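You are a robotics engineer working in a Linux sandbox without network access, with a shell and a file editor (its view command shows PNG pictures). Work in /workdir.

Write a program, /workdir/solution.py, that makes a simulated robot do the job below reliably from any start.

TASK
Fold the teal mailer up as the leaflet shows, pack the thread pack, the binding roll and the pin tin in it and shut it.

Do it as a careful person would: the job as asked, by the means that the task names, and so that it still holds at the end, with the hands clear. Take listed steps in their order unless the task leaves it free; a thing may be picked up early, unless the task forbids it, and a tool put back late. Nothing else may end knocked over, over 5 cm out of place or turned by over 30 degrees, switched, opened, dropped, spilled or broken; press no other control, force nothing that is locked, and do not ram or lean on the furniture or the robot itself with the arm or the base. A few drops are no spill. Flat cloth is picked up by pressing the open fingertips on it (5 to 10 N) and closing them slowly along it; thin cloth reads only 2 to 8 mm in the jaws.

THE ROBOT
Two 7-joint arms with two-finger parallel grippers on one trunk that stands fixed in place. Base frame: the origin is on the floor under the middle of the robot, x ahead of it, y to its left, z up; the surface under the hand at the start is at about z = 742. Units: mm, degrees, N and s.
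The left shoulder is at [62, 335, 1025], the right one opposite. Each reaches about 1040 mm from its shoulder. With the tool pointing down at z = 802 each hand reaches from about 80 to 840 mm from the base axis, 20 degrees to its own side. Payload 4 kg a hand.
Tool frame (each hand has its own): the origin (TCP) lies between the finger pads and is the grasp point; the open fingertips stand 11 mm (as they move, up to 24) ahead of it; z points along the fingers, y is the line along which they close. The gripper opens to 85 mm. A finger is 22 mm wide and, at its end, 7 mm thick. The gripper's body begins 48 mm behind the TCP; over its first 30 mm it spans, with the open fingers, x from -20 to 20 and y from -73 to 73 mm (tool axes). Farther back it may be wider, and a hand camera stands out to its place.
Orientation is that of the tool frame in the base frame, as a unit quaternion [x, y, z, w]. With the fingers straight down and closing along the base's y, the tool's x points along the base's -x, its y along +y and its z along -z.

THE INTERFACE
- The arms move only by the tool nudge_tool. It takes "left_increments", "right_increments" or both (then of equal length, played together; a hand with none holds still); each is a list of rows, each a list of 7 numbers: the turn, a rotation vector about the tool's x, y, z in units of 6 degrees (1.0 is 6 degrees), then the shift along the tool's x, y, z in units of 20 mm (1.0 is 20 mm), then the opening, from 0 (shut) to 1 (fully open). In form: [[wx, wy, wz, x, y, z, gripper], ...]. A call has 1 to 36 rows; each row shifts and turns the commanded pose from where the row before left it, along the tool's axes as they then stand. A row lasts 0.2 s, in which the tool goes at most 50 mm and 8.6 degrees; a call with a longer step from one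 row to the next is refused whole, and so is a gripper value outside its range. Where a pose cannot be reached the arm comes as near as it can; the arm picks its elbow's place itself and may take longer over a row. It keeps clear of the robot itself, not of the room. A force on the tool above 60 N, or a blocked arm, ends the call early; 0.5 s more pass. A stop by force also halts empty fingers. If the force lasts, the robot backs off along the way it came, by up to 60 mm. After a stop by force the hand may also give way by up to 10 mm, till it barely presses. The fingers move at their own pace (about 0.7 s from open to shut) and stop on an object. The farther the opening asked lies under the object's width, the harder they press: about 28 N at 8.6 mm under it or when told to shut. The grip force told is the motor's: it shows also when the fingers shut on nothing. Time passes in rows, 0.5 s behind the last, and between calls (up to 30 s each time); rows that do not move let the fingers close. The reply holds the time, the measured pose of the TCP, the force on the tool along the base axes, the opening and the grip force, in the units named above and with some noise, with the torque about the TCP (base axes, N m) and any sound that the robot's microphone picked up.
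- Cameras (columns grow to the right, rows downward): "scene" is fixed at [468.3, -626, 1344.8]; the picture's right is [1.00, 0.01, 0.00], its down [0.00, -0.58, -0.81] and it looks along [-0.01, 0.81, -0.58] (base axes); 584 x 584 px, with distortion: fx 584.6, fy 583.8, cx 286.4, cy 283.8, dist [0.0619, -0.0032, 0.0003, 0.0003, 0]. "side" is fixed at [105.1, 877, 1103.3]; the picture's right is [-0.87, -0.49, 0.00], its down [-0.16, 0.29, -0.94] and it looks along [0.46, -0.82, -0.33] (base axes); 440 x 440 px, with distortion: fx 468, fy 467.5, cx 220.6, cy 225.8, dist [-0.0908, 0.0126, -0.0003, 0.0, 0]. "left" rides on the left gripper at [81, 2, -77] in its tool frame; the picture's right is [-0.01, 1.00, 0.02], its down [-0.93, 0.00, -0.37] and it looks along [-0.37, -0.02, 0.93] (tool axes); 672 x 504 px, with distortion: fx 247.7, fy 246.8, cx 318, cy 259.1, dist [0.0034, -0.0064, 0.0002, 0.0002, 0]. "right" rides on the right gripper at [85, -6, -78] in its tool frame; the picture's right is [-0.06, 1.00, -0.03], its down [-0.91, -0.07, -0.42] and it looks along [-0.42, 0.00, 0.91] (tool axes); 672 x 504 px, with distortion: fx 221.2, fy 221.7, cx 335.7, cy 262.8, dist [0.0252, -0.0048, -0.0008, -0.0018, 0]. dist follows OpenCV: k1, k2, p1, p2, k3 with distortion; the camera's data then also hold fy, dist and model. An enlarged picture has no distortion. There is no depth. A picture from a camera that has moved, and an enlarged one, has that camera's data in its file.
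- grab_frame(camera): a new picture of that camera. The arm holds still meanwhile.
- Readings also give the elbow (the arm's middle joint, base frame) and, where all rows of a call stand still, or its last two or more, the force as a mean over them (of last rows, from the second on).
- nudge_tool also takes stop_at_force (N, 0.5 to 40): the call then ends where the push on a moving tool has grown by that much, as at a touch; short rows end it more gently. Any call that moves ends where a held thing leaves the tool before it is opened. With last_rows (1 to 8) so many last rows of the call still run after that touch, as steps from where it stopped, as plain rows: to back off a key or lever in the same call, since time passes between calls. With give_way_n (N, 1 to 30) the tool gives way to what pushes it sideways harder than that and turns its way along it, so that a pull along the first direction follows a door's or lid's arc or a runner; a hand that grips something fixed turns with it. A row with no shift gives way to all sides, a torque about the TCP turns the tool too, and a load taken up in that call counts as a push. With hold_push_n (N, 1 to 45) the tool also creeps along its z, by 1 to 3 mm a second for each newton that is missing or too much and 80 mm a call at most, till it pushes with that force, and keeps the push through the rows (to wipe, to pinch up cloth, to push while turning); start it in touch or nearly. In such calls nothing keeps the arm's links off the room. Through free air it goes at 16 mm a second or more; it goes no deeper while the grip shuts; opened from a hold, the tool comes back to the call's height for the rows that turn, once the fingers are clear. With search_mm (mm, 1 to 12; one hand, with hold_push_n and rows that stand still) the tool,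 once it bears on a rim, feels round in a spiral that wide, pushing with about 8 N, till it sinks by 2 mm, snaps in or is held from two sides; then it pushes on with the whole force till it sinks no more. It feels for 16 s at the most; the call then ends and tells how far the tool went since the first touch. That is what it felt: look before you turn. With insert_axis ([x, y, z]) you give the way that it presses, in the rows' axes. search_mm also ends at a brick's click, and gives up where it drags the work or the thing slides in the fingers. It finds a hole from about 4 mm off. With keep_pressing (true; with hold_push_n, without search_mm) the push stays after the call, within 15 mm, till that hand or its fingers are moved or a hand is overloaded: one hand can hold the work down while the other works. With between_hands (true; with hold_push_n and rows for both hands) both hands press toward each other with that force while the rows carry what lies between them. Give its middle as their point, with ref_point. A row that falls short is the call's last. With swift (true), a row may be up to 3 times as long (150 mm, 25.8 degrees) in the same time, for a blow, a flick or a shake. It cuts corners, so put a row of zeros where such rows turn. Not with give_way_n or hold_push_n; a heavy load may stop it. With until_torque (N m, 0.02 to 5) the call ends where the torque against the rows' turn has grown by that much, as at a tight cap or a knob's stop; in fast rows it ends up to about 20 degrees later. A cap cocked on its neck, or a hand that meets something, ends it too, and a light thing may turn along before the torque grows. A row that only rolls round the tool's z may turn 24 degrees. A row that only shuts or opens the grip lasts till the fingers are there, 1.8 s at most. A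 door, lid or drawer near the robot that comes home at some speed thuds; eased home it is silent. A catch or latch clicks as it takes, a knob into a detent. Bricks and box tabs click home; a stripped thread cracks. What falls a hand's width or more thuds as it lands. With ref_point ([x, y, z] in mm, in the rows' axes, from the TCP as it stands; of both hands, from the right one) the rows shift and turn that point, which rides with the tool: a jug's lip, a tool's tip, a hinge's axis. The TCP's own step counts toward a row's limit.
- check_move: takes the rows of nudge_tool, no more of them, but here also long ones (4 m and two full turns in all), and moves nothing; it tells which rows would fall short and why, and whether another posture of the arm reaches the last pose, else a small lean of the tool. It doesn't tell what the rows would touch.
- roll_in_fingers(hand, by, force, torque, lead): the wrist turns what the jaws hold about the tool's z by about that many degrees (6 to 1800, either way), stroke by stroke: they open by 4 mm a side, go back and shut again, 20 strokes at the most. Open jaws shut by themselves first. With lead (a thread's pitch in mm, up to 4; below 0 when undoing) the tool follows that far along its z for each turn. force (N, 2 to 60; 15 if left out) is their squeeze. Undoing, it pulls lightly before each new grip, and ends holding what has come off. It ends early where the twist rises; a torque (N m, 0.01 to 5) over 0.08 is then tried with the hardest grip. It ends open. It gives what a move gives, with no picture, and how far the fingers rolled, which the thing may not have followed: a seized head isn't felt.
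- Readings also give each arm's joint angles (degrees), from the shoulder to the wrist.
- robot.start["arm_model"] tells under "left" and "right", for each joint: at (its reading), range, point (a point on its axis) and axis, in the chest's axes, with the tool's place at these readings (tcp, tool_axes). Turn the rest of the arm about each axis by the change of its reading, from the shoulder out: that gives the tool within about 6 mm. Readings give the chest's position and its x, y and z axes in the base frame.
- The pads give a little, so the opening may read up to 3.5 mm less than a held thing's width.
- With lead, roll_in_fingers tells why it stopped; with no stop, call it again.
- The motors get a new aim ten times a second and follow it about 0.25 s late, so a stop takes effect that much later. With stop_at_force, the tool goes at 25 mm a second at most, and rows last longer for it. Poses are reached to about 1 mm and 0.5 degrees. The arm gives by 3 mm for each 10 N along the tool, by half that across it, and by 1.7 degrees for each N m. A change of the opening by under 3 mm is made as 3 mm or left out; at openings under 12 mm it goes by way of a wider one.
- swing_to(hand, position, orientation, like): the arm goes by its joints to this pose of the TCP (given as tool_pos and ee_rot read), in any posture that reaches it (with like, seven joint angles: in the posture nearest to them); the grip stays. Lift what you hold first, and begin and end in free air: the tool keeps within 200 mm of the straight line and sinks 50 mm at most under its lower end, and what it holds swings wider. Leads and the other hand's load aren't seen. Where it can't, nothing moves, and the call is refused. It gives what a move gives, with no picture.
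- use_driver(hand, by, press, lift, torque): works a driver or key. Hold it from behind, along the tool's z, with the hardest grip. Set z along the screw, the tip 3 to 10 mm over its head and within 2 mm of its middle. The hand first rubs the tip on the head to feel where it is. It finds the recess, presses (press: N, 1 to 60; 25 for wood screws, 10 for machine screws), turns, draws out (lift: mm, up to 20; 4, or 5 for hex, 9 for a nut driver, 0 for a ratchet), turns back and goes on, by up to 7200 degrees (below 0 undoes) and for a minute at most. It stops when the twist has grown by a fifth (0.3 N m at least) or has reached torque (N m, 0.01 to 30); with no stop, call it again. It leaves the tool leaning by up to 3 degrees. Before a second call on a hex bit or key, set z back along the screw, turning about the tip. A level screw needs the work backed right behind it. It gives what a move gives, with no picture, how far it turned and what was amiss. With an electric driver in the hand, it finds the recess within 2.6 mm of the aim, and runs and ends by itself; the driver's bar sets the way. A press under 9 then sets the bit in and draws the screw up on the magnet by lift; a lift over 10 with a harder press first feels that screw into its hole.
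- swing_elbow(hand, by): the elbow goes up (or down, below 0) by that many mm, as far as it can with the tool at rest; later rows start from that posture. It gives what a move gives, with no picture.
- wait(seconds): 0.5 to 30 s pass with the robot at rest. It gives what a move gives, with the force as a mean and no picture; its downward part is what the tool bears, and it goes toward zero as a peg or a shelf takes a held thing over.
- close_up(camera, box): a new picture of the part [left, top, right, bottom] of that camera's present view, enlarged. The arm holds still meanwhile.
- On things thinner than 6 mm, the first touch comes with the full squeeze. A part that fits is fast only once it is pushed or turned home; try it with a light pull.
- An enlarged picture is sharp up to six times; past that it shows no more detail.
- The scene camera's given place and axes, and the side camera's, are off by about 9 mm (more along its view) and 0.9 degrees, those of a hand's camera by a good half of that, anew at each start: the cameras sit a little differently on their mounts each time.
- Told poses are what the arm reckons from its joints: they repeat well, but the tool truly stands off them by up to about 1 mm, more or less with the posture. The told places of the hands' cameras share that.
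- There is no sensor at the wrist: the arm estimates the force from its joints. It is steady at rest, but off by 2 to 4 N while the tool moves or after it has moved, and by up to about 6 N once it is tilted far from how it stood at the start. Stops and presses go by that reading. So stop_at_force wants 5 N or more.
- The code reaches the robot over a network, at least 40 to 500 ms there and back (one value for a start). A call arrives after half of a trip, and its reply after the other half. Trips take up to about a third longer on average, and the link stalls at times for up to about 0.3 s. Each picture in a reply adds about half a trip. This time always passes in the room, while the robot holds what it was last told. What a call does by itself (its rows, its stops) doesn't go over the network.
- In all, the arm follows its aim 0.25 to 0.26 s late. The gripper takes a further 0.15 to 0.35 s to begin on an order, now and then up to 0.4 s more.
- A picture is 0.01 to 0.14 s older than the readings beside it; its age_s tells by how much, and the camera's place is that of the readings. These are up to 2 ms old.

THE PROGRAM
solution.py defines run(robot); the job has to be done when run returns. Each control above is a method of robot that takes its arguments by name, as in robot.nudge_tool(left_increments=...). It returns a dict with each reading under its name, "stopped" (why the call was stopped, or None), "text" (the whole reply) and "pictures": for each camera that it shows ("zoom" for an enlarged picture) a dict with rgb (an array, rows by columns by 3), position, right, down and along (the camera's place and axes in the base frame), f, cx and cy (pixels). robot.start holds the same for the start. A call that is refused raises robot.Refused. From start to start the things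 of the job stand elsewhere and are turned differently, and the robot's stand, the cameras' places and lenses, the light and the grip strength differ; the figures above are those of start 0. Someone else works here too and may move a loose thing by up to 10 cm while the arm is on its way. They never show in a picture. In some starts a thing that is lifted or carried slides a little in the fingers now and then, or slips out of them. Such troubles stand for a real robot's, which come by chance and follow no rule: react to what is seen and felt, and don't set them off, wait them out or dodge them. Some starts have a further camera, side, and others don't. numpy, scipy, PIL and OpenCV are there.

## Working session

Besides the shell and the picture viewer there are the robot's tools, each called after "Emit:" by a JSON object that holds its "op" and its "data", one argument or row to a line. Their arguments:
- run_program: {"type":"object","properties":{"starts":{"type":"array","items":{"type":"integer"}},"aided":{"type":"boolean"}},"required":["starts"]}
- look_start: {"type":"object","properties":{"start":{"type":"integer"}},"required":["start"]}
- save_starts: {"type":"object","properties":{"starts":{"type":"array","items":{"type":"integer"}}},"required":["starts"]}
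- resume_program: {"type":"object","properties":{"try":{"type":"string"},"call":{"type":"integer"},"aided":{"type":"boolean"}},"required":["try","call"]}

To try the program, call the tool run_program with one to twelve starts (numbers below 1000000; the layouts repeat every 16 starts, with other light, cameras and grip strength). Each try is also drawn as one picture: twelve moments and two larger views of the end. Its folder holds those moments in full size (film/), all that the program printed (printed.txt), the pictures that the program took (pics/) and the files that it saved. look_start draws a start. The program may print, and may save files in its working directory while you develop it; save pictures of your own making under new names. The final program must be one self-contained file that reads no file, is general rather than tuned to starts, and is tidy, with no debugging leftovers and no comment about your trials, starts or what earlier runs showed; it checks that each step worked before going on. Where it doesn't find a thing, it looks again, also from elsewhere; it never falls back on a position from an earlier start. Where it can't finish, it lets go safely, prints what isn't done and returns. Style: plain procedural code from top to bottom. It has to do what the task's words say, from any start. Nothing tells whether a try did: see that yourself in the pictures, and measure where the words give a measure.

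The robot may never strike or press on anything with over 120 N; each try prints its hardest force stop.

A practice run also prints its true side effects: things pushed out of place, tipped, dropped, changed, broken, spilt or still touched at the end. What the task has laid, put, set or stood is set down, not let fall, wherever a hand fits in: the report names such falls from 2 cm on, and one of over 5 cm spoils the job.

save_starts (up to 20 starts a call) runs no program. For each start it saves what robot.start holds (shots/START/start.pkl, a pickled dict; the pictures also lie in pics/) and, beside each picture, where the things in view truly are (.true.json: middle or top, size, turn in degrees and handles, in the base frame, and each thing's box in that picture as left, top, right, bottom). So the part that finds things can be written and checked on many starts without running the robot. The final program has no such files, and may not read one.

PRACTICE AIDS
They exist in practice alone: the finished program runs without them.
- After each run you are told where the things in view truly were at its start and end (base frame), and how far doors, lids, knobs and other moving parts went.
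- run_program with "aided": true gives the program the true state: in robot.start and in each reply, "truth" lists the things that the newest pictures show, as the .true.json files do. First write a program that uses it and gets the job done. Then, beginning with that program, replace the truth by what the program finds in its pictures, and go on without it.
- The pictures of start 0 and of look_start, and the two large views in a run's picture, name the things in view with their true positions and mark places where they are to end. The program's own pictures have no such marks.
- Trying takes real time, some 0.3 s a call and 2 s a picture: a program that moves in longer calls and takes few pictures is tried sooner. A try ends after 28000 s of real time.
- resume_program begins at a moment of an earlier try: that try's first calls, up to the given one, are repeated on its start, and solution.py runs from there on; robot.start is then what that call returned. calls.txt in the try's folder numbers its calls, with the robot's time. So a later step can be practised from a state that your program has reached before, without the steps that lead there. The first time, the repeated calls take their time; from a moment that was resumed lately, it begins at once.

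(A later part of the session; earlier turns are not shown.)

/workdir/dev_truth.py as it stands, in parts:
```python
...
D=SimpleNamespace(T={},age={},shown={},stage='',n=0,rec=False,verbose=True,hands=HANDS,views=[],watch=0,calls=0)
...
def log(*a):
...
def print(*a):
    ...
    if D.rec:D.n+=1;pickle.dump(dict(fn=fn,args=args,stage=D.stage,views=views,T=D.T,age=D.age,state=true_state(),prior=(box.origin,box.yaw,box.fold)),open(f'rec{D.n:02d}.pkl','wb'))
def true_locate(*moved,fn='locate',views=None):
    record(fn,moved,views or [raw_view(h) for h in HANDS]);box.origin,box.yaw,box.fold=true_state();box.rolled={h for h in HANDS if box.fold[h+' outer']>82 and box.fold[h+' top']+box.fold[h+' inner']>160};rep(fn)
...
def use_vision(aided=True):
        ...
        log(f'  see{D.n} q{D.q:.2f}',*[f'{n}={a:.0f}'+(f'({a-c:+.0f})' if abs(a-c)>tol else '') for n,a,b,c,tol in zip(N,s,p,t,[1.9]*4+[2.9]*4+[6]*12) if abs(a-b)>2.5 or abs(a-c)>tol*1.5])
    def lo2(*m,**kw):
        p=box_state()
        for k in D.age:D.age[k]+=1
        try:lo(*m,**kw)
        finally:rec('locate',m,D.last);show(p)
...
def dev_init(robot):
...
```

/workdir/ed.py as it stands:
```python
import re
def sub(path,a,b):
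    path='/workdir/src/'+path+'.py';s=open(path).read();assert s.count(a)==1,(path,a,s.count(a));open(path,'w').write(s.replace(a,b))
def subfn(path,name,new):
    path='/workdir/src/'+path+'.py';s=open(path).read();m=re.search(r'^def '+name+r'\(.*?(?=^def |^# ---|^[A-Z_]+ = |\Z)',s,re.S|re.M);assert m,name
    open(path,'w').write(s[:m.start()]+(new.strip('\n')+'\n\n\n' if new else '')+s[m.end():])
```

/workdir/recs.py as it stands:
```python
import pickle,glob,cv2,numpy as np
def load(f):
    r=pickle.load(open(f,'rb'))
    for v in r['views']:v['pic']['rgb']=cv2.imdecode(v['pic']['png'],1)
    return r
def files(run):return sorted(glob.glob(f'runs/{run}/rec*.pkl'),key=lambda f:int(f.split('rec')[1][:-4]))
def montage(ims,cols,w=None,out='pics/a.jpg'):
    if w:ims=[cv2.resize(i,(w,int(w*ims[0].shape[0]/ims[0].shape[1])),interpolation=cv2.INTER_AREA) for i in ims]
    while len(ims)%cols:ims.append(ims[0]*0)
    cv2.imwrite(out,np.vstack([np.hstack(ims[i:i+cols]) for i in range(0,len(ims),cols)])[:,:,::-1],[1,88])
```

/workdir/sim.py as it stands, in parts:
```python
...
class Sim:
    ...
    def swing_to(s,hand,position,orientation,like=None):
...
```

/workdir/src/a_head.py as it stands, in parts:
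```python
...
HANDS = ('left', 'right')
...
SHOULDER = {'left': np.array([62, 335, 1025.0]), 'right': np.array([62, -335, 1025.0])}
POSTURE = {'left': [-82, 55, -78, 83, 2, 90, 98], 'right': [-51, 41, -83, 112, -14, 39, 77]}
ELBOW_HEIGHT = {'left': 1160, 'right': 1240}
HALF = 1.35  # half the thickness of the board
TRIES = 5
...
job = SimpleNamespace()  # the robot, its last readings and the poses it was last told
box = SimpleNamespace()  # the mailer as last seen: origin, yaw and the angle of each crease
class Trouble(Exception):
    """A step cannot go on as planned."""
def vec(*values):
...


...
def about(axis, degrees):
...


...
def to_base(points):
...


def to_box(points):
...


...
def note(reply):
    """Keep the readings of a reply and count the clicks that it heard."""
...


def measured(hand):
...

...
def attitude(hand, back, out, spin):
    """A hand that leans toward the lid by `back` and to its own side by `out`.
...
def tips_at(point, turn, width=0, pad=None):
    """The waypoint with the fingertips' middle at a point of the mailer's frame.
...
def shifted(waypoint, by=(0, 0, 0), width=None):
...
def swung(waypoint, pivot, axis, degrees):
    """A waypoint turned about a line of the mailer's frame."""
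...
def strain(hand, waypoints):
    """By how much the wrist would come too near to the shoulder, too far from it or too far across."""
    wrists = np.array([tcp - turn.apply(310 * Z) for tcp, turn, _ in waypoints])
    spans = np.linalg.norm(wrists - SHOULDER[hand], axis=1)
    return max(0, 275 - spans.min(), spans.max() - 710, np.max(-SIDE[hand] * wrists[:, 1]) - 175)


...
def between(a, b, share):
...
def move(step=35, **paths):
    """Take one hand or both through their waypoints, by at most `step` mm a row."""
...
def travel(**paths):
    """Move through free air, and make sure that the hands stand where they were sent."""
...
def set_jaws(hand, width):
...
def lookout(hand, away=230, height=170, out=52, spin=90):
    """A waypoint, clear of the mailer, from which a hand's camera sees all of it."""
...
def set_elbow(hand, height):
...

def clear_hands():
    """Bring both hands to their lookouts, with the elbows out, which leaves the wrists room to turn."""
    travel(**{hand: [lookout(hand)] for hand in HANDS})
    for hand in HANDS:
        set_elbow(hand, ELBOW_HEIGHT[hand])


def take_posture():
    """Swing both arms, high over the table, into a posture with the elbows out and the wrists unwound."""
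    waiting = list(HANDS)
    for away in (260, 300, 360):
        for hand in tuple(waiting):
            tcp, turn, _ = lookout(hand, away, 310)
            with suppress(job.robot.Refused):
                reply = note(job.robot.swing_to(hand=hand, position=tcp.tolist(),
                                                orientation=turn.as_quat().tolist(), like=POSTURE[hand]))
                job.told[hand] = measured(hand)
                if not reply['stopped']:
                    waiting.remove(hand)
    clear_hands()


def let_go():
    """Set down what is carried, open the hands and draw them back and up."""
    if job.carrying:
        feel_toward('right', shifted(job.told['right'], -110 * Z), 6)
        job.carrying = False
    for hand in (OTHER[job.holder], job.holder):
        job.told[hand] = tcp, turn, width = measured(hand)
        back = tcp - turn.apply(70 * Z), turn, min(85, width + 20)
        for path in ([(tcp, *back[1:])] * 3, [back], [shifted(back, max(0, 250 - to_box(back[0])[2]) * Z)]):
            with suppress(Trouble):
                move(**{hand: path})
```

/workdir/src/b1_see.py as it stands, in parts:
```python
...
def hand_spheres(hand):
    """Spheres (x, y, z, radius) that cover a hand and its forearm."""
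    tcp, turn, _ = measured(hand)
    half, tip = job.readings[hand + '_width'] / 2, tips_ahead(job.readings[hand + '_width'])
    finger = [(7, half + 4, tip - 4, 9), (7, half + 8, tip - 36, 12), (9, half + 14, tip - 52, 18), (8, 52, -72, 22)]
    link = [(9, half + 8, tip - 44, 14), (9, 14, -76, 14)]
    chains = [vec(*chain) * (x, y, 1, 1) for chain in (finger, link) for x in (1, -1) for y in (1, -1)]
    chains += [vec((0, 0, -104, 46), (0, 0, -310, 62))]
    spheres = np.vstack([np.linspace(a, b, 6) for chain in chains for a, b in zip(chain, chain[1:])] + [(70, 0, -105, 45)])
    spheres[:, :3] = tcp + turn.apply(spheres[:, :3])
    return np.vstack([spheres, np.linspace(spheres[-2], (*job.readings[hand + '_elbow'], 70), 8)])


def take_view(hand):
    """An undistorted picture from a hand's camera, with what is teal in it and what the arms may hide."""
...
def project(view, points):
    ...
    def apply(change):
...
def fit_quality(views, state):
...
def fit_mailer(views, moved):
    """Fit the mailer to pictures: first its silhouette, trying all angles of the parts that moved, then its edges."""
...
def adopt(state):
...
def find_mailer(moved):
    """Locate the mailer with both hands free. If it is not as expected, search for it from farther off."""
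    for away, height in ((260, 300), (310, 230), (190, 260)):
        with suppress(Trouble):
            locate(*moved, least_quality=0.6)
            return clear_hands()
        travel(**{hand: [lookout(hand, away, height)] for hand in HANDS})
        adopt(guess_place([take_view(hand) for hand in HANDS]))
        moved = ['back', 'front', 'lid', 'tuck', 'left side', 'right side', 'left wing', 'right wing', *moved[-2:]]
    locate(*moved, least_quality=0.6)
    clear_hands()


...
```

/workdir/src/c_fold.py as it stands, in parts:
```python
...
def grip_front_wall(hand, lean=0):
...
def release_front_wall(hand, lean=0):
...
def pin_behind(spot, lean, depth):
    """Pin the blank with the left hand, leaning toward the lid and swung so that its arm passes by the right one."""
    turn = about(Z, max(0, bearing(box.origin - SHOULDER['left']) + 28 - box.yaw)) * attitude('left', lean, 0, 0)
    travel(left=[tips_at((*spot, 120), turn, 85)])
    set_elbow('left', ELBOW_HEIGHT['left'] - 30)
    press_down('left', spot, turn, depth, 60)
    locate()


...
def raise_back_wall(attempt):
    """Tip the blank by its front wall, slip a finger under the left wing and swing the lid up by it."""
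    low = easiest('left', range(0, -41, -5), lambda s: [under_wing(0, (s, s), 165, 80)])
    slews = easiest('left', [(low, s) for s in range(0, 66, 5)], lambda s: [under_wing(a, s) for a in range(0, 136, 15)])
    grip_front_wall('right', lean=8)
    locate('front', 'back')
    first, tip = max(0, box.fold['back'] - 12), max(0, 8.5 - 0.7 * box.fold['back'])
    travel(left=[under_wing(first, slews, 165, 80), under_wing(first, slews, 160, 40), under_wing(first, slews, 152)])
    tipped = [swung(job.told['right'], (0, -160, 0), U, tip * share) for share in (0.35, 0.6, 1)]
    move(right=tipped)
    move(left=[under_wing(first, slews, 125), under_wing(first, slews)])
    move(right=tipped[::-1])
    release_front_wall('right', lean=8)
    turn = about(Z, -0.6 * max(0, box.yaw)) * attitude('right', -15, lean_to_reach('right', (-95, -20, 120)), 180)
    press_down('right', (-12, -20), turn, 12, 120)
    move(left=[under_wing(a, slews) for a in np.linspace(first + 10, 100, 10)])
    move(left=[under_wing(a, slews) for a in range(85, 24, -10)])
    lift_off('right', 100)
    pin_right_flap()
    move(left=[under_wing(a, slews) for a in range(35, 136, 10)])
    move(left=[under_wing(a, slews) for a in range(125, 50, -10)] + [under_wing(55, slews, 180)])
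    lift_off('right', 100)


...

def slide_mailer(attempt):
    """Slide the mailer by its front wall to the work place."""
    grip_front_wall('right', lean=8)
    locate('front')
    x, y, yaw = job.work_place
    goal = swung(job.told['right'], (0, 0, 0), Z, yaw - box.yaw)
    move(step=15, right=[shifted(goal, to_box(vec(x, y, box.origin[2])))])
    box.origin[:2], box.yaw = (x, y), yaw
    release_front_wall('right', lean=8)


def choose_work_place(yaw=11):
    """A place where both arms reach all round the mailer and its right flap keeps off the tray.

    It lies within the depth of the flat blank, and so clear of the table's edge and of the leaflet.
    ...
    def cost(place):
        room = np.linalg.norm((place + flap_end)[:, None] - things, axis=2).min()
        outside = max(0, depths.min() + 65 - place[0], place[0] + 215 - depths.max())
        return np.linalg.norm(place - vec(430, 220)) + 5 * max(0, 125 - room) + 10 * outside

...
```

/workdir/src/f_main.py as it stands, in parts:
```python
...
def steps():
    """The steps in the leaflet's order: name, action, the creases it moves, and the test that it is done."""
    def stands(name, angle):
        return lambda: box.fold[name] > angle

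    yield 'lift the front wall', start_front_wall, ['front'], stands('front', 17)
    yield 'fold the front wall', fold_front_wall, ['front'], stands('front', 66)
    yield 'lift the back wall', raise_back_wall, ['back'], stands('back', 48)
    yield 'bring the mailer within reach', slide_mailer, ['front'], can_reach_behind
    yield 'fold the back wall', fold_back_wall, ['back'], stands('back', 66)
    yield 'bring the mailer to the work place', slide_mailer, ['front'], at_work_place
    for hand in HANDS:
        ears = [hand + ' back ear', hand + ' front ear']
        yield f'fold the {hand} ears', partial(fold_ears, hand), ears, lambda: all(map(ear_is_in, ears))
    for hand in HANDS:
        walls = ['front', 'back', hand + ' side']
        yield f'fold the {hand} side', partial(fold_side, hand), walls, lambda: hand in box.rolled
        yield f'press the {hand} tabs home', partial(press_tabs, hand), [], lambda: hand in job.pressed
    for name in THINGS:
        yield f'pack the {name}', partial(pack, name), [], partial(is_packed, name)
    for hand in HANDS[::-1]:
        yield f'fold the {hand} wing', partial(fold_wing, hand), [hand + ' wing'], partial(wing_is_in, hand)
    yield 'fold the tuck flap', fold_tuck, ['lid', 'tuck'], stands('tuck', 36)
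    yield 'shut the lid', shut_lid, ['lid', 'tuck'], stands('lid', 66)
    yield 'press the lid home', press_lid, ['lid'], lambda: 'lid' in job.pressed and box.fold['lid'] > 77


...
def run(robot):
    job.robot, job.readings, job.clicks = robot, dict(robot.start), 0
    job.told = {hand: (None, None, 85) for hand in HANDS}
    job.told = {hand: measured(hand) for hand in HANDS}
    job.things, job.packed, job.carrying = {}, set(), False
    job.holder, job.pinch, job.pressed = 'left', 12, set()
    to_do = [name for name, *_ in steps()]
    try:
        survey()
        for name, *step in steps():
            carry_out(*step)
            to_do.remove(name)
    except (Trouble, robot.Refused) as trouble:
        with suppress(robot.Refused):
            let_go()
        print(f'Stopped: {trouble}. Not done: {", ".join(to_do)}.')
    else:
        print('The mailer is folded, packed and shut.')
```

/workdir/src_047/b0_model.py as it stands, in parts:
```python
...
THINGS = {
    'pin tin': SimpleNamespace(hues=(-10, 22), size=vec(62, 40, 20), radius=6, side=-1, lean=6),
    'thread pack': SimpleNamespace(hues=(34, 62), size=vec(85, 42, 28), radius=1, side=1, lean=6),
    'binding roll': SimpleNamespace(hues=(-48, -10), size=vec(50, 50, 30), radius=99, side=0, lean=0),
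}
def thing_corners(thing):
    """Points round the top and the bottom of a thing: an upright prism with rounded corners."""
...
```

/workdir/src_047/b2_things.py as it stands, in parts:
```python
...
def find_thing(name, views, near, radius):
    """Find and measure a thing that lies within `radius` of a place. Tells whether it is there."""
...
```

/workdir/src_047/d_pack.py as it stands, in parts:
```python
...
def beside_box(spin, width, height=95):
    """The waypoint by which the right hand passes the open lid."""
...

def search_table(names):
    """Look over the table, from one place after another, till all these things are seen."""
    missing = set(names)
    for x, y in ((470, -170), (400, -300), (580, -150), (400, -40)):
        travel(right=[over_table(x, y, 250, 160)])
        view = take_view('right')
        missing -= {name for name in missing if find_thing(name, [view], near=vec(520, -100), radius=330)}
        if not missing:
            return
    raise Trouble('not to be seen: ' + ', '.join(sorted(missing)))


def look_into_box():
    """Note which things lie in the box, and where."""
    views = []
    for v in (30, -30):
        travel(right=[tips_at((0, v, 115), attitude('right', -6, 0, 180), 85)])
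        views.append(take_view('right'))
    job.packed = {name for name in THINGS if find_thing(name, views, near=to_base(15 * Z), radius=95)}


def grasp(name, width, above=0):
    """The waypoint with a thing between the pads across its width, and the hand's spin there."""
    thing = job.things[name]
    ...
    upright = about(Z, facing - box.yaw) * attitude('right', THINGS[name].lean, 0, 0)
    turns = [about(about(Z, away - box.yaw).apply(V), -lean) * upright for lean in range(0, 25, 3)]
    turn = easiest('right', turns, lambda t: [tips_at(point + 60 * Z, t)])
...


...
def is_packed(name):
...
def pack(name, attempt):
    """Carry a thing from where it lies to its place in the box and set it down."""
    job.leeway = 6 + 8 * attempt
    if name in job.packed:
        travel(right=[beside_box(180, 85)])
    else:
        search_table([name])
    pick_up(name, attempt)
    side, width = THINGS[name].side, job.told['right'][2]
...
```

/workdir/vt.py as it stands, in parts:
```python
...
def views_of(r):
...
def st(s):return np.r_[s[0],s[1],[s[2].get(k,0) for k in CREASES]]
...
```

```bash
cd /workdir && cat vt.py | head -40; cat t5.py; grep -B2 -A3 'NOT still' runs/048_start1{68,70}/log.txt | cut -c1-150; for r in runs/04[78]_*; do echo -n "$(basename $r): "; awk '$3=="left" && ($2=="fold_front_wall"||$2=="start_front_wall"){k=$2; if(!(k in m)||$6>m[k])m[k]=$6} END{for(k in m) printf "%s=%d ", k, m[k]}' $r/joints.txt; awk '$2!="-"{k=$3"_"$2; if(!(k in m)||$6>m[k])m[k]=$6} END{for(k in m) if(m[k]>-35 && k!~/left.*front_wall/) printf "%s=%d ", k, m[k]}' $r/joints.txt; echo; done
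```

```text
# offline vision harness
import glob,time,sys,os
os.environ['OMP_NUM_THREADS']=os.environ['OPENBLAS_NUM_THREADS']='1'
from recs import *
cv2.setNumThreads(1)
exec(''.join(open(f).read() for f in sorted(glob.glob('src/*.py'))))
np.set_printoptions(precision=1,suppress=True,linewidth=200)
class Rb:
    def grab_frame(s,camera):return dict(s.v['st'],text='',pictures={camera:s.v['pic']})
job.robot=Rb();job.readings={};job.clicks=0;job.told={h:(0,0,85) for h in HANDS};job.things={};job.packed=set()
def views_of(r):
    out=[]
    for v in r['views']:job.robot.v=v;out.append(take_view(v['hand']))
    return out
def st(s):return np.r_[s[0],s[1],[s[2].get(k,0) for k in CREASES]]
def now():return st((box.origin,box.yaw,box.fold))
def draw(view,state,k=2,crop=True,truth=None):
    im=cv2.resize(np.uint8(np.clip(view.rgb*1.25,0,255)),None,fx=k,fy=k,interpolation=cv2.INTER_CUBIC)
    e=visible_edges(view,state);m=matched_edges(view,state,3)
    for p,w,d in zip(e.pixels,m.weights,m.misses):cv2.circle(im,tuple(np.int32(((p+.5)*k-.5)*16)),22,(255,255,0) if w>.5 and abs(d)<1.2 else (255,0,0),-1,cv2.LINE_AA,4)
    h=cv2.resize(np.uint8(view.gain==0),im.shape[1::-1],interpolation=0)>0;im[h]=im[h]*.7+np.array([60,0,60])
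    if crop and len(e.pixels):
        lo,hi=e.pixels.min(0)-15,e.pixels.max(0)+15;s=min(max(hi-lo),503);c=np.clip((lo+hi)/2-s/2,0,view.size-s-1)
        im=im[int(c[1]*k):int((c[1]+s)*k),int(c[0]*k):int((c[0]+s)*k)];im=cv2.resize(im,(600,600))
    return im
RUNS=[d.split('/')[1] for d in sorted(glob.glob('runs/*')) if files(d.split('/')[1]) and d[5:8]>='029']
def calib(run):
    box.rolled=set();job.trim={h:np.zeros(6) for h in HANDS};F=files(run)
    r=[q for q in map(load,F[:3]) if q['fn']=='calibrate'][0];t=st(r['state']);adopt(t+np.r_[6,-5,8,1,np.zeros(16)]);V_=views_of(r);calibrate(V_);return V_,t
from vt import *
from multiprocessing import Pool
def one(run):
    calib(run);z=box.origin[2];out=[]
    for n,f in enumerate(files(run),1):
        r=pickle.load(open(f,'rb'))
        if r['fn'] not in('thing','still') or n in(4,5):continue
        r=load(f);s=st(r['state']);s[2]=z;adopt(s);V_=views_of(r)
        if r['fn']=='still':
            k=r['args'][0];a=still_there(k,V_[0]);job.things[k].middle+=(0,8,0);b=still_there(k,V_[0]);job.things[k].middle-=(0,8,0)
            if not a or b:print(run,n,'still',a,b)
            continue
        k,near,rad=r['args'];kind='far' if len(V_)==1 else 'box' if rad<100 else 'near'
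        for k in [k] if kind=='near' or kind=='far' and n>5 else THINGS:
            t0=time.time();ok=find_thing(k,V_,*((vec(520,-100),330) if kind=='far' else (near,rad)));T=r['T'].get(k)
            if not T:continue
            should=kind=='far' or np.linalg.norm((T['centre']-near)[:2])<rad
            if ok!=should:print(run,n,kind,k,'found',ok)
            elif ok:
                t=job.things[k];e=np.r_[t.middle-T['centre'],0 if 'roll' in k else (t.yaw-T['yaw']+90)%180-90,t.size-T['size'],t.misfit,time.time()-t0];out.append((kind,k,e))
                if (abs(e[:8])>vec(3,3,3,4,4,3,4,1.5)*(1.7 if kind=='far' else 1)).any():print(run,n,kind,k,e)
    return out
if __name__=='__main__':
    O=sum(Pool(2).map(one,[r for r in RUNS if re.search(sys.argv[1],r)],1),[])
    for kind in('far','near','box'):
        for k in THINGS:
            E=np.array([o[2] for o in O if o[:2]==(kind,k)]);print(kind,k,len(E),E.mean(0),E.std(0)[:8])
runs/048_start168/log.txt-== pack thread pack 0 call 277
runs/048_start168/log.txt-  thing34 thread pack [  -4. -407.   18.] [82. 41. 28.] m0.3 
runs/048_start168/log.txt:  NOT still there
runs/048_start168/log.txt-  thing36 thread pack [ -25. -430.   17.] [83. 41. 28.] m0.5 
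runs/048_start168/log.txt-  thing38 pin tin [  5. -54.  14.] [64. 41. 19.] m0.8 
runs/048_start168/log.txt-  thing38 thread pack [ 6. 55. 16.] [83. 41. 26.] m0.4 
--
runs/048_start170/log.txt-== pack thread pack 0 call 270
runs/048_start170/log.txt-  thing34 thread pack [  56. -461.   18.] [84. 42. 27.] m0.5 
runs/048_start170/log.txt:  NOT still there
runs/048_start170/log.txt-  thing36 thread pack [  54. -397.   18.] [84. 41. 27.] m0.5 
runs/048_start170/log.txt-  thing38 pin tin [  5. -56.  16.] [61. 39. 20.] m0.9 
runs/048_start170/log.txt-  thing38 thread pack [ 4. 55. 17.] [84. 42. 27.] m0.5 
047_start130: fold_front_wall=-21 start_front_wall=-21 right_shut_lid=-12 right_fold_side_left=-33 right_slide_mailer=-25 left_fold_back_wall=-28 right_start_front_wall=-26 right_raise_back_wall=-26 right_fold_front_wall=-26 left_shut_lid=-33 
047_start131: fold_front_wall=-27 start_front_wall=-32 right_shut_lid=-13 right_fold_side_left=-33 right_slide_mailer=-20 right_start_front_wall=-16 right_raise_back_wall=-19 right_fold_front_wall=-20 
047_start133: fold_front_wall=-19 start_front_wall=-22 right_shut_lid=-30 right_fold_side_left=-23 left_fold_back_wall=-31 right_slide_mailer=-10 right_start_front_wall=-1 right_fold_ears_left=-32 left_fold_tuck=-32 right_raise_back_wall=-6 right_fold_front_wall=-3 left_shut_lid=-31 
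047_start139: fold_front_wall=-29 start_front_wall=-32 right_shut_lid=-12 right_fold_side_left=-34 right_slide_mailer=-21 right_start_front_wall=-16 right_raise_back_wall=-19 right_fold_front_wall=-21 
047_start140: fold_front_wall=-29 start_front_wall=-32 right_shut_lid=-12 right_slide_mailer=-32 right_start_front_wall=-30 left_shut_lid=-34 
047_start142: fold_front_wall=-25 start_front_wall=-27 right_shut_lid=-22 right_slide_mailer=-24 left_fold_back_wall=-30 right_start_front_wall=-25 right_raise_back_wall=-29 right_fold_front_wall=-28 
048_start160: fold_front_wall=-27 start_front_wall=-30 right_shut_lid=-6 right_slide_mailer=-23 right_start_front_wall=-17 left_fold_tuck=-34 right_raise_back_wall=-24 right_fold_front_wall=-21 left_shut_lid=-34 right_fold_back_wall=-26 
048_start161: fold_front_wall=-23 start_front_wall=-26 right_shut_lid=-22 right_fold_side_left=-32 right_slide_mailer=-22 left_fold_back_wall=-30 right_start_front_wall=-24 right_raise_back_wall=-23 right_fold_front_wall=-24 
048_start164: fold_front_wall=-26 start_front_wall=-31 right_shut_lid=-30 right_fold_side_left=-34 right_slide_mailer=-29 left_fold_back_wall=-33 right_start_front_wall=-21 right_raise_back_wall=-25 right_fold_front_wall=-19 
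048_start166: fold_front_wall=92 start_front_wall=-30 right_shut_lid=-17 right_slide_mailer=-30 left_fold_back_wall=-32 right_start_front_wall=-25 right_raise_back_wall=-25 right_fold_front_wall=-23 left_shut_lid=-34 
048_start167: fold_front_wall=-25 start_front_wall=-27 right_shut_lid=-13 left_fold_back_wall=-33 left_fold_tuck=-34 right_raise_back_wall=-34 right_fold_front_wall=-34 left_shut_lid=-33 
048_start168: fold_front_wall=-21 start_front_wall=-24 right_shut_lid=-17 left_fold_side_right=-34 right_fold_side_left=-29 left_fold_back_wall=-30 right_slide_mailer=0 right_start_front_wall=0 left_fold_tuck=-33 right_raise_back_wall=3 right_fold_front_wall=-2 left_shut_lid=-32 
048_start169: fold_front_wall=-24 start_front_wall=-27 right_shut_lid=-9 right_fold_side_left=-25 right_slide_mailer=-13 left_fold_back_wall=-32 right_start_front_wall=-9 right_fold_ears_left=-32 right_raise_back_wall=-17 right_fold_front_wall=-19 
048_start170: fold_front_wall=-25 start_front_wall=-28 right_shut_lid=-17 right_slide_mailer=-14 left_fold_back_wall=-34 right_start_front_wall=-15 right_raise_back_wall=-12 right_fold_front_wall=-12 left_shut_lid=-34 right_fold_back_wall=-33 
048_start173: fold_front_wall=-27 start_front_wall=-29 right_raise_back_wall=-33 
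048_start175: fold_front_wall=-23 start_front_wall=-24 right_shut_lid=-31 right_fold_side_left=-32 right_slide_mailer=-23 left_fold_back_wall=-30 right_start_front_wall=-23 left_fold_tuck=-31 right_raise_back_wall=-24 right_fold_front_wall=-24 left_shut_lid=-31 
```

```bash
cd /workdir && cat recs.py && cat > u.py <<'EOF'
# helpers for unaided records
from vt import *
def urec(run,n):
    r=load(glob.glob(f'runs/{run}/**/urec{n:02d}.pkl',recursive=True)[0]);job.trim=r['trim'];box.rolled=set(r['rolled']);adopt(st(r['prior']));return r,views_of(r)
def show_things(views,name='pics/a.jpg',k=1):
    ims=[]
    for v in views:
        im=cv2.resize(np.uint8(np.clip(v.rgb*1.2,0,255)),None,fx=k,fy=k)
        for t in job.things.values():cv2.polylines(im,[cv2.convexHull(np.int32(project(v,thing_corners(t))*k))],True,(0,255,0),1)
        ims.append(im)
    cv2.imwrite(name,np.hstack(ims)[...,::-1])
EOF
python3 - <<'EOF'
from u import *
for n in(36,40):
    r,V_=urec('048_start161',n);find_thing('thread pack',V_,*r['args'][1:]);t=job.things['thread pack'];print(t.middle,t.yaw,t.size,box.origin)
r,V_=urec('048_start161',36);find_thing('thread pack',V_,*r['args'][1:]);find_thing('binding roll',V_,*r['args'][1:]);t=job.things['binding roll'];print(t.middle,t.size)
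r,V2=urec('048_start161',37);print(measured('right')[0],job.readings['right_width']);show_things(V2)
EOF
```

```text
import pickle,glob,cv2,numpy as np
def load(f):
    r=pickle.load(open(f,'rb'))
    for v in r['views']:v['pic']['rgb']=cv2.imdecode(v['pic']['png'],1)
    return r
def files(run):return sorted(glob.glob(f'runs/{run}/rec*.pkl'),key=lambda f:int(f.split('rec')[1][:-4]))
def montage(ims,cols,w=None,out='pics/a.jpg'):
    if w:ims=[cv2.resize(i,(w,int(w*ims[0].shape[0]/ims[0].shape[1])),interpolation=cv2.INTER_AREA) for i in ims]
    while len(ims)%cols:ims.append(ims[0]*0)
    cv2.imwrite(out,np.vstack([np.hstack(ims[i:i+cols]) for i in range(0,len(ims),cols)])[:,:,::-1],[1,88])
[ 644.  -171.4  766.9] 4.48818798763212 [82.8 40.9 27.4] [439.7 222.  749.7]
[ 644.8 -171.3  766.2] 4.507235428621765 [86.  42.5 26.1] [439.6 221.9 749.7]
[ 655.2 -231.4  767.1] [50.  50.  28.3]
[ 641.7 -172.1  821.9] 50.0
```

View /workdir/pics/a.jpg

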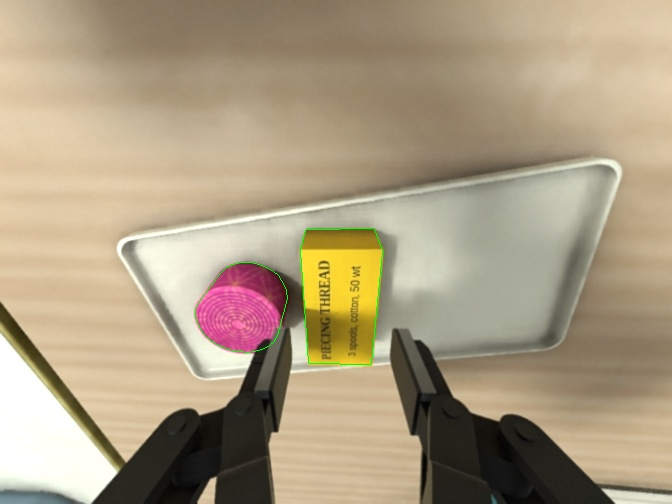

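```bash
cd /workdir && cp -r src src_048 && python3 - <<'EOF'
from ed import *
import re
# elbows
subfn('a_head','clear_hands','''
def take_posture():
    """Swing both arms, high over the table, into a posture with the elbows out and the wrists unwound."""
    waiting = list(HANDS)
    for away in (260, 300, 360):
        for hand in tuple(waiting):
            tcp, turn, _ = lookout(hand, away, 310)
            with suppress(job.robot.Refused):
                reply = note(job.robot.swing_to(hand=hand, position=tcp.tolist(),
                                                orientation=turn.as_quat().tolist(), like=POSTURE[hand]))
                job.told[hand] = measured(hand)
                if not reply['stopped']:
                    waiting.remove(hand)


def XXclear_hands():
    """Bring both hands to their lookouts, with the elbows out, which leaves the wrists room to turn."""
    for _ in range(2):
        travel(**{hand: [lookout(hand)] for hand in HANDS})
        for hand in HANDS:
            set_elbow(hand, ELBOW_HEIGHT[hand])
        if all(job.readings[hand + '_joint angles'][2] < 0 for hand in HANDS):
            return
        take_posture()
''')
s=open('src/a_head.py').read()
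i=s.rindex('def take_posture');j=s.index('def let_go');s=s[:i]+s[j:];s=s.replace('XXclear','clear');open('src/a_head.py','w').write(s)
sub('b1_see',"        take_posture()\n","        take_posture()\n        clear_hands()\n")
sub('f_main',"            take_posture()\n","            take_posture()\n            clear_hands()\n")
sub('c_fold',"""    travel(left=[tips_at((*spot, 120), turn, 85)])
    set_elbow('left', ELBOW_HEIGHT['left'] - 30)
""","""    above = tips_at((*spot, 120), turn, 85)
    for waypoint in (between(job.told['left'], above, 0.6), above):
        travel(left=[waypoint])
        set_elbow('left', ELBOW_HEIGHT['left'] - 30)  # it rises on the way
""")
# locating
subfn('b1_see','locate','''
def locate(moved, least_quality=0.6):
    """See how the mailer stands now. `moved` names the parts of it that may have been folded since."""
    views, rolled = [take_view(hand) for hand in HANDS], set(box.rolled)
    state = fit_mailer(views, moved)
    if fit_quality(views, state) < least_quality:
        box.rolled = rolled
        raise Trouble('the mailer is not to be seen as it should be')
    adopt(state)


def check_place(*moved):
    """With a hand on the mailer, which hides some of it, locate it once more and make sure that it has stayed."""
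    before = box.origin
    locate(moved, least_quality=0.42)
    if np.linalg.norm(box.origin - before) > 25:
        raise Trouble('the mailer has been moved')
''')
s=open('src/b1_see.py').read().replace('locate(*moved, least_quality=0.6)','locate(moved)');open('src/b1_see.py','w').write(s)
sub('c_fold',"    clear_hands()\n    locate()\n","    clear_hands()\n    find_mailer([])\n")
sub('e_lid',"        clear_hands()\n        locate('lid', 'tuck')\n","        clear_hands()\n        find_mailer(['lid', 'tuck'])\n")
for f in('c_fold','e_lid'):
    s=open(f'src/{f}.py').read().replace(' locate(',' check_place(');open(f'src/{f}.py','w').write(s)
# sliding
subfn('c_fold','slide_mailer','''
def slide_mailer(attempt):
    """Slide the mailer by its front wall to the work place."""
    lean = 0 if box.rolled else 8
    grip_front_wall('right', lean)
    check_place('front')
    x, y, yaw = job.work_place
    if 'right' in box.rolled:
        y = BEST_PLACE[1]  # no flap needs room beside the tray any more
    goal = swung(job.told['right'], (0, 0, 0), Z, yaw - box.yaw)
    move(step=15, right=[shifted(goal, to_box(vec(x, y, box.origin[2])))])
    box.origin[:2], box.yaw = (x, y), yaw
    release_front_wall('right', lean)
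''')
sub('c_fold',"place - vec(430, 220)","place - BEST_PLACE")
sub('a_head',"HALF = 1.35","BEST_PLACE = (430, 220)  # where both arms reach the mailer best\nHALF = 1.35")
sub('c_fold',"max(0, 8.5 - 0.7 * box.fold['back'])","max(0, 8.5 + 0.5 * attempt - 0.7 * box.fold['back'])")
sub('d_pack',"def search_table","""def can_reach_inside():
    return strain('right', [tips_at((0, 0, 90), attitude('right', 0, 0, 180))]) < 5


def search_table""")
sub('f_main',"    for name in THINGS:\n","    yield 'bring the box near the tray', slide_mailer, [], can_reach_inside\n    for name in THINGS:\n")
sub('d_pack',"""    job.leeway = 6 + 8 * attempt
    if name in job.packed:
        travel(right=[beside_box(180, 85)])
    else:
        search_table([name])
""","""    job.leeway = 8 * attempt
    if attempt:
        travel(right=[beside_box(180, 85, 130)])
        look_into_box()
    if name not in job.packed:
        search_table([name])
""")
sub('d_pack',"""        job.carrying = False
        tcp, turn, width""","""        job.carrying, job.leeway = False, job.leeway + 6
        tcp, turn, width""")
sub('d_pack',"""    look_into_box()
    travel(right=[beside_box(180, 85, 130)])
""","""    look_into_box()
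""")
sub('d_pack',"""        views.append(take_view('right'))
    job.packed =""","""        views.append(take_view('right'))
    travel(right=[beside_box(180, 85, 130)])
    job.packed =""")
EOF
sed -i 's/def true_locate(\*moved,fn=/def true_locate(moved=(),least_quality=0,fn=/; s/def lo2(\*m,\*\*kw):/def lo2(m,**kw):/; s/try:lo(\*m,\*\*kw)/try:lo(m,**kw)/' dev_truth.py; grep -n "locate(" src/*.py; sed -n '/^def is_packed/,$p' src/d_pack.py
```

```text
src/b1_see.py:269:def locate(moved, least_quality=0.6):
src/b1_see.py:282:    locate(moved, least_quality=0.42)
src/b1_see.py:298:            locate(moved)
src/b1_see.py:303:    locate(moved)
src/f_main.py:17:    locate()
def is_packed(name):
    if name not in job.packed:
        return False
    thing = job.things[name]
    corners = to_box(thing_corners(thing))
    return (abs(to_box(thing.middle)[1] - berth(name)[1]) < job.leeway and corners[:, 2].max() < 56
            and corners[:, 0].min() > -45 - job.leeway)


def pack(name, attempt):
    """Carry a thing from where it lies to its place in the box and set it down."""
    job.leeway = 8 * attempt
    if attempt:
        travel(right=[beside_box(180, 85, 130)])
        look_into_box()
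    if name not in job.packed:
        search_table([name])
    pick_up(name, attempt)
    side, width = THINGS[name].side, job.told['right'][2]
    _, first_spin, height = grasp(name, width)
    spin = 180 if side else 90
    turn = attitude('right', -THINGS[name].lean, 10 * side, spin)  # tilted so that the knuckles clear the wall
    height += abs(side) * job.things[name].size[1] / 2 * sin(10) - 1.5
    way = [shifted(job.told['right'], 20 * Z), grasp(name, width, 70)[0]]
    if name not in job.packed:
        way += [beside_box((first_spin + spin) / 2, width), beside_box(spin, width)]
    travel(right=way + [tips_at((*berth(name), height + 75), turn, width)])
    job.carrying = holds_thing()
    if job.carrying:
        feel_toward('right', tips_at((*berth(name), height), turn, width), 8)
        set_jaws('right', job.readings['right_width'] + 7)
        job.carrying, job.leeway = False, job.leeway + 6
        tcp, turn, width = job.told['right']
        move(right=[(tcp - turn.apply(up * Z), turn, width) for up in (15, 80)])
    look_into_box()
```

```bash
cd /workdir && python3 - <<'EOF'
from ed import *
sub('f_main',"    clear_hands()\n    locate()\n","    clear_hands()\n    find_mailer([])\n")
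sub('f_main',"job.things, job.packed, job.carrying = {}, set(), False","job.things, job.packed, job.carrying, job.leeway = {}, set(), False, 0")
sub('d_pack',"""        look_into_box()
    if name not in job.packed:
        search_table""","""        look_into_box()
        if is_packed(name):
            return
    if name not in job.packed:
        search_table""")
sub('d_pack',"job.leeway = 8 * attempt","job.leeway = 6 + 8 * attempt")
sub('d_pack',"job.carrying, job.leeway = False, job.leeway + 6","job.carrying = False")
sub('d_pack',"""    turns = [about(about(Z, away""","""    if name in job.packed:
        upright = about(U, np.clip(point[1] / 5, -10, 10)) * upright  # so that the knuckles clear the nearer wall
    turns = [about(about(Z, away""")
EOF
cat > dev_drop.py <<'EOF'
def resume_vision(robot,run,n):
    import glob
    dev_init(robot);use_vision()
    job.trim={h:vec(*v) for h,v in TRIMS[run].items()}
    for k in THINGS:
        if k in D.T:t=D.T[k];job.things[k]=SimpleNamespace(middle=vec(*t['centre']),yaw=t['yaw'],size=vec(*t['size']))
_travel=travel
def travel(**p):
    if job.carrying and D.drops:
        mode=D.drops.pop(0);w=p['right']
        if mode:
            if mode=='lift':a,b=w[:1],w[1:]
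            else:
                v0,v1=to_box(w[-2][0])[1],to_box(w[-1][0])[1];a,b=w[:-1]+[between(w[-2],w[-1],(mode-v0)/(v1-v0))],w[-1:]
            _travel(right=a);wd=job.told['right'][2];set_jaws('right',wd+22);set_jaws('right',wd);p['right']=b;log('DROPPED',mode)
    _travel(**p)
D.drops=[]
EOF
python3 - <<'EOF' >> dev_drop.py
import pickle,glob
print('TRIMS=',{int(d[-3:]):{h:[round(float(x),3) for x in v] for h,v in pickle.load(open(d+'/urec10.pkl','rb'))['trim'].items()} for d in glob.glob('runs/048_*')})
EOF
grep -H '== pack pin tin 0' runs/048_*/log.txt | sed 's/runs.//;s/.log.txt//' | tr '\n' ';'
./mk 'resume_vision(robot,173,0);D.drops=["lift",0,-245,0,-245,0];do("near the tray","pack the binding")' dev_drop.py
```

```text
048_start160:== pack pin tin 0 call 234;048_start161:== pack pin tin 0 call 260;048_start164:== pack pin tin 0 call 247;048_start166:== pack pin tin 0 call 247;048_start167:== pack pin tin 0 call 250;048_start168:== pack pin tin 0 call 254;048_start169:== pack pin tin 0 call 222;048_start170:== pack pin tin 0 call 246;048_start173:== pack pin tin 0 call 218;048_start175:== pack pin tin 0 call 226;
```

Emit:
{"op": "resume_program", "data": {
  "try": "048_start173",
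  "call": 218,
  "aided": true
}}

```text
start 173: the program ran to its end; ended at 455 s after 66 calls; force stops 0; side effects: none; picture: runs/049_start173/film.png
truly, at the start (base frame, mm): teal mailer middle [420.0, 277.0, 751.0], turned -85.0 degrees; thread pack middle [429.0, -182.0, 768.0], turned 173.0 degrees; teal mailer inside top [424.0, 277.0, 752.0], turned -85.0 degrees; binding roll middle [412.0, -84.0, 769.0], turned 24.0 degrees; pin tin middle [415.0, -257.0, 764.0], turned -63.0 degrees; order tray middle [419.0, -176.0, 756.0], turned 4.0 degrees; teal mailer right outer wall middle [432.0, 149.0, 751.0], turned to -0.0 degrees (shut 90.0, open 0.0); teal mailer right wall top middle [435.0, 117.0, 751.0], turned to 0.0 degrees (shut 90.0, open 0.0); teal mailer right front ear middle [345.0, 148.0, 751.0], turned to -0.0 degrees (shut 90.0, open 0.0); teal mailer right back ear middle [519.0, 164.0, 751.0], turned to 0.0 degrees (shut 90.0, open 0.0); teal mailer right inner wall middle [439.0, 84.0, 751.0], turned to 0.0 degrees (shut 90.0, open 0.0); teal mailer front wall middle [332.0, 268.0, 751.0], turned to 0.0 degrees (shut 90.0, open 0.0); teal mailer back wall middle [509.0, 285.0, 751.0], turned to -0.0 degrees (shut 90.0, open 0.0); teal mailer right lid wing middle [606.0, 185.0, 751.0], turned to 0.0 degrees (shut 90.0, open 0.0); teal mailer lid middle [595.0, 293.0, 751.0], turned to -0.0 degrees (shut 90.0, open 0.0); teal mailer left outer wall middle [408.0, 404.0, 751.0], turned to -0.0 degrees (shut 90.0, open 0.0)
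truly, at the end (base frame, mm): teal mailer middle [425.0, 222.0, 751.0], turned -85.0 degrees; thread pack middle [429.0, -182.0, 768.0], turned 173.0 degrees; teal mailer inside top [429.0, 222.0, 752.0], turned -85.0 degrees; binding roll middle [412.0, -84.0, 769.0], turned 24.0 degrees; pin tin middle [415.0, -257.0, 764.0], turned -63.0 degrees; teal mailer left lid wing middle [473.0, 335.0, 869.0], turned to 9.8 degrees (shut 90.0, open 0.0); teal mailer right lid wing middle [495.0, 119.0, 869.0], turned to -0.1 degrees (shut 90.0, open 0.0); teal mailer left wall top middle [417.0, 317.0, 811.0], turned to 80.5 degrees (shut 90.0, open 0.0); teal mailer right wall top middle [433.0, 127.0, 810.0], turned to 87.5 degrees (shut 90.0, open 0.0); teal mailer left outer wall middle [417.0, 320.0, 781.0], turned to 89.6 degrees (shut 90.0, open 0.0); teal mailer right front ear middle [400.0, 125.0, 779.0], turned to 89.5 degrees (shut 90.0, open 0.0); teal mailer right outer wall middle [433.0, 124.0, 781.0], turned to 89.5 degrees (shut 90.0, open 0.0); teal mailer left inner wall middle [417.0, 313.0, 782.0], turned to 98.7 degrees (shut 90.0, open 0.0); teal mailer right inner wall middle [433.0, 131.0, 781.0], turned to 91.8 degrees (shut 90.0, open 0.0); teal mailer left back ear middle [450.0, 320.0, 779.0], turned to 89.5 degrees (shut 90.0, open 0.0); teal mailer left front ear middle [384.0, 314.0, 779.0], turned to 89.5 degrees (shut 90.0, open 0.0)
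truly, parts that move: teal mailer right outer wall turns from 90 (shut) to 0 (open) degrees: -0 at the start, -0 to 90.4 on the way, 89.5 at the end; teal mailer right wall top turns from 90 (shut) to 0 (open) degrees: 0 at the start, -0.2 to 99.4 on the way, 87.5 at the end; teal mailer right front ear turns from 90 (shut) to 0 (open) degrees: -0 at the start, -10.2 to 166 on the way, 89.5 at the end; teal mailer right back ear turns from 90 (shut) to 0 (open) degrees: 0 at the start, -6.2 to 169 on the way, 89.5 at the end; teal mailer right inner wall turns from 90 (shut) to 0 (open) degrees: 0 at the start, 0 to 108.3 on the way, 91.8 at the end; teal mailer front wall turns from 90 (shut) to 0 (open) degrees: 0 at the start, 0 to 142.7 on the way, 90 at the end; teal mailer back wall turns from 90 (shut) to 0 (open) degrees: -0 at the start, -0 to 141.1 on the way, 89.6 at the end; teal mailer right lid wing turns from 90 (shut) to 0 (open) degrees: 0 at the start, -0.2 to 1.3 on the way, -0.1 at the end
```

```bash
cd /workdir && W=170 ./lg '049*' | tail -30; tail -1 dev_drop.py | cut -c1-100
```

```text
  see1 q0.82 rbe=90 rt=82 ri=97
slide_mailer t388 r[-66,-125,30] f[0,1,1] w3 | y=221
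  see2 q0.90
== slide_mailer 1 call 15
  see3 q0.81
  see4 q0.89
== slide_mailer 2 call 28
  see5 q0.81 rw=-3
  see6 q0.90
== slide_mailer 3 call 41
pinch_board t430 r[-59,-63,29] f[-1,1,1] w3 | x=427
  see7 q0.78 rw=-3
  see8 q0.90 rw=-0
== slide_mailer 4 call 54
  see9 q0.80
slide_mailer t448 r[-60,-61,30] f[-2,-0,1] w3 | x=425
  see10 q0.89
Traceback (most recent call last):
  File "solution.py", line 1605, in run
    resume_vision(robot,173,0);D.drops=["lift",0,-245,0,-245,0];do("near the tray","pack the binding")
                                                                ~~^^^^^^^^^^^^^^^^^^^^^^^^^^^^^^^^^^^^
  File "solution.py", line 1582, in do
    if a<=i<=b:carry_out(*s)
               ~~~~~~~~~^^^^
  File "solution.py", line 1520, in carry_out
    _carry_out(act,moved,is_done)
    ~~~~~~~~~~^^^^^^^^^^^^^^^^^^^
  File "solution.py", line 1443, in carry_out
    raise Trouble(f'it did not hold after {TRIES} tries')
<run_path>.Trouble: it did not hold after 5 tries
TRIMS= {161: {'left': [-2.635, -0.489, -5.088, 0.387, -0.11, -0.144], 'right': [-3.283, -2.036, 2.92
```

```bash
cd /workdir && python3 - <<'EOF'
from ed import *
subfn('d_pack','can_reach_inside','''
def can_reach_inside():
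    return np.linalg.norm(to_base((110 + WRIST) * Z) - SHOULDER['right']) < REACH
''')
sub('a_head',"POSTURE = ","REACH = 710  # from the shoulder to the wrist\nWRIST = 310  # from the wrist to the TCP\nPOSTURE = ")
sub('a_head',"turn.apply(310 * Z)","turn.apply(WRIST * Z)")
sub('a_head',"spans.max() - 710","spans.max() - REACH")
sub('b1_see',"(0, 0, -310, 62)","(0, 0, -WRIST, 62)")
EOF
./mk 'resume_vision(robot,173,0);D.drops=["lift",0,-245,0,-245,0];do("near the tray","pack the binding")' dev_drop.py
```

```text
(no output)
```

Emit:
{"op": "resume_program", "data": {
  "try": "048_start173",
  "call": 218,
  "aided": true
}}

```text
start 173: the program ran to its end; ended at 676 s after 217 calls; force stops 0; side effects: none; picture: runs/050_start173/film.png
truly, at the start (base frame, mm): teal mailer middle [420.0, 277.0, 751.0], turned -85.0 degrees; thread pack middle [429.0, -182.0, 768.0], turned 173.0 degrees; teal mailer inside top [424.0, 277.0, 752.0], turned -85.0 degrees; binding roll middle [412.0, -84.0, 769.0], turned 24.0 degrees; pin tin middle [415.0, -257.0, 764.0], turned -63.0 degrees; order tray middle [419.0, -176.0, 756.0], turned 4.0 degrees; teal mailer right outer wall middle [432.0, 149.0, 751.0], turned to -0.0 degrees (shut 90.0, open 0.0); teal mailer right wall top middle [435.0, 117.0, 751.0], turned to 0.0 degrees (shut 90.0, open 0.0); teal mailer right front ear middle [345.0, 148.0, 751.0], turned to -0.0 degrees (shut 90.0, open 0.0); teal mailer right back ear middle [519.0, 164.0, 751.0], turned to 0.0 degrees (shut 90.0, open 0.0); teal mailer right inner wall middle [439.0, 84.0, 751.0], turned to 0.0 degrees (shut 90.0, open 0.0); teal mailer front wall middle [332.0, 268.0, 751.0], turned to 0.0 degrees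 (shut 90.0, open 0.0); teal mailer back wall middle [509.0, 285.0, 751.0], turned to -0.0 degrees (shut 90.0, open 0.0); teal mailer right lid wing middle [606.0, 185.0, 751.0], turned to 0.0 degrees (shut 90.0, open 0.0); teal mailer lid middle [595.0, 293.0, 751.0], turned to -0.0 degrees (shut 90.0, open 0.0); teal mailer left outer wall middle [408.0, 404.0, 751.0], turned to -0.0 degrees (shut 90.0, open 0.0)
truly, at the end (base frame, mm): teal mailer middle [425.0, 222.0, 751.0], turned -85.0 degrees; thread pack middle [425.0, 277.0, 767.0], turned -174.0 degrees; teal mailer inside top [429.0, 223.0, 752.0], turned -85.0 degrees; binding roll middle [418.0, 221.0, 768.0], turned -65.0 degrees; pin tin middle [433.0, 168.0, 763.0], turned 4.0 degrees; teal mailer left lid wing middle [473.0, 335.0, 869.0], turned to 9.8 degrees (shut 90.0, open 0.0); teal mailer right lid wing middle [496.0, 119.0, 869.0], turned to -0.1 degrees (shut 90.0, open 0.0); teal mailer left wall top middle [417.0, 317.0, 811.0], turned to 80.5 degrees (shut 90.0, open 0.0); teal mailer right wall top middle [433.0, 127.0, 810.0], turned to 87.5 degrees (shut 90.0, open 0.0); teal mailer left outer wall middle [417.0, 320.0, 781.0], turned to 89.6 degrees (shut 90.0, open 0.0); teal mailer right front ear middle [401.0, 125.0, 779.0], turned to 89.5 degrees (shut 90.0, open 0.0); teal mailer right outer wall middle [434.0, 124.0, 781.0], turned to 89.5 degrees (shut 90.0, open 0.0); teal mailer left inner wall middle [417.0, 313.0, 782.0], turned to 98.7 degrees (shut 90.0, open 0.0); teal mailer right inner wall middle [433.0, 131.0, 781.0], turned to 91.8 degrees (shut 90.0, open 0.0); teal mailer left back ear middle [450.0, 320.0, 779.0], turned to 89.5 degrees (shut 90.0, open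 0.0); teal mailer left front ear middle [384.0, 314.0, 779.0], turned to 89.5 degrees (shut 90.0, open 0.0)
truly, parts that move: teal mailer right outer wall turns from 90 (shut) to 0 (open) degrees: -0 at the start, -0 to 89.5 on the way, 89.5 at the end; teal mailer right wall top turns from 90 (shut) to 0 (open) degrees: 0 at the start, 0 to 87.5 on the way, 87.5 at the end; teal mailer right front ear turns from 90 (shut) to 0 (open) degrees: -0 at the start, -0 to 89.5 on the way, 89.5 at the end; teal mailer right back ear turns from 90 (shut) to 0 (open) degrees: 0 at the start, 0 to 89.5 on the way, 89.5 at the end; teal mailer right inner wall turns from 90 (shut) to 0 (open) degrees: 0 at the start, 0 to 91.8 on the way, 91.8 at the end; teal mailer front wall turns from 90 (shut) to 0 (open) degrees: 0 at the start, 0 to 90.1 on the way, 90 at the end; teal mailer back wall turns from 90 (shut) to 0 (open) degrees: -0 at the start, -0 to 89.6 on the way, 89.5 at the end; teal mailer right lid wing turns from 90 (shut) to 0 (open) degrees: 0 at the start, -0.2 to 0 on the way, -0.1 at the end
```

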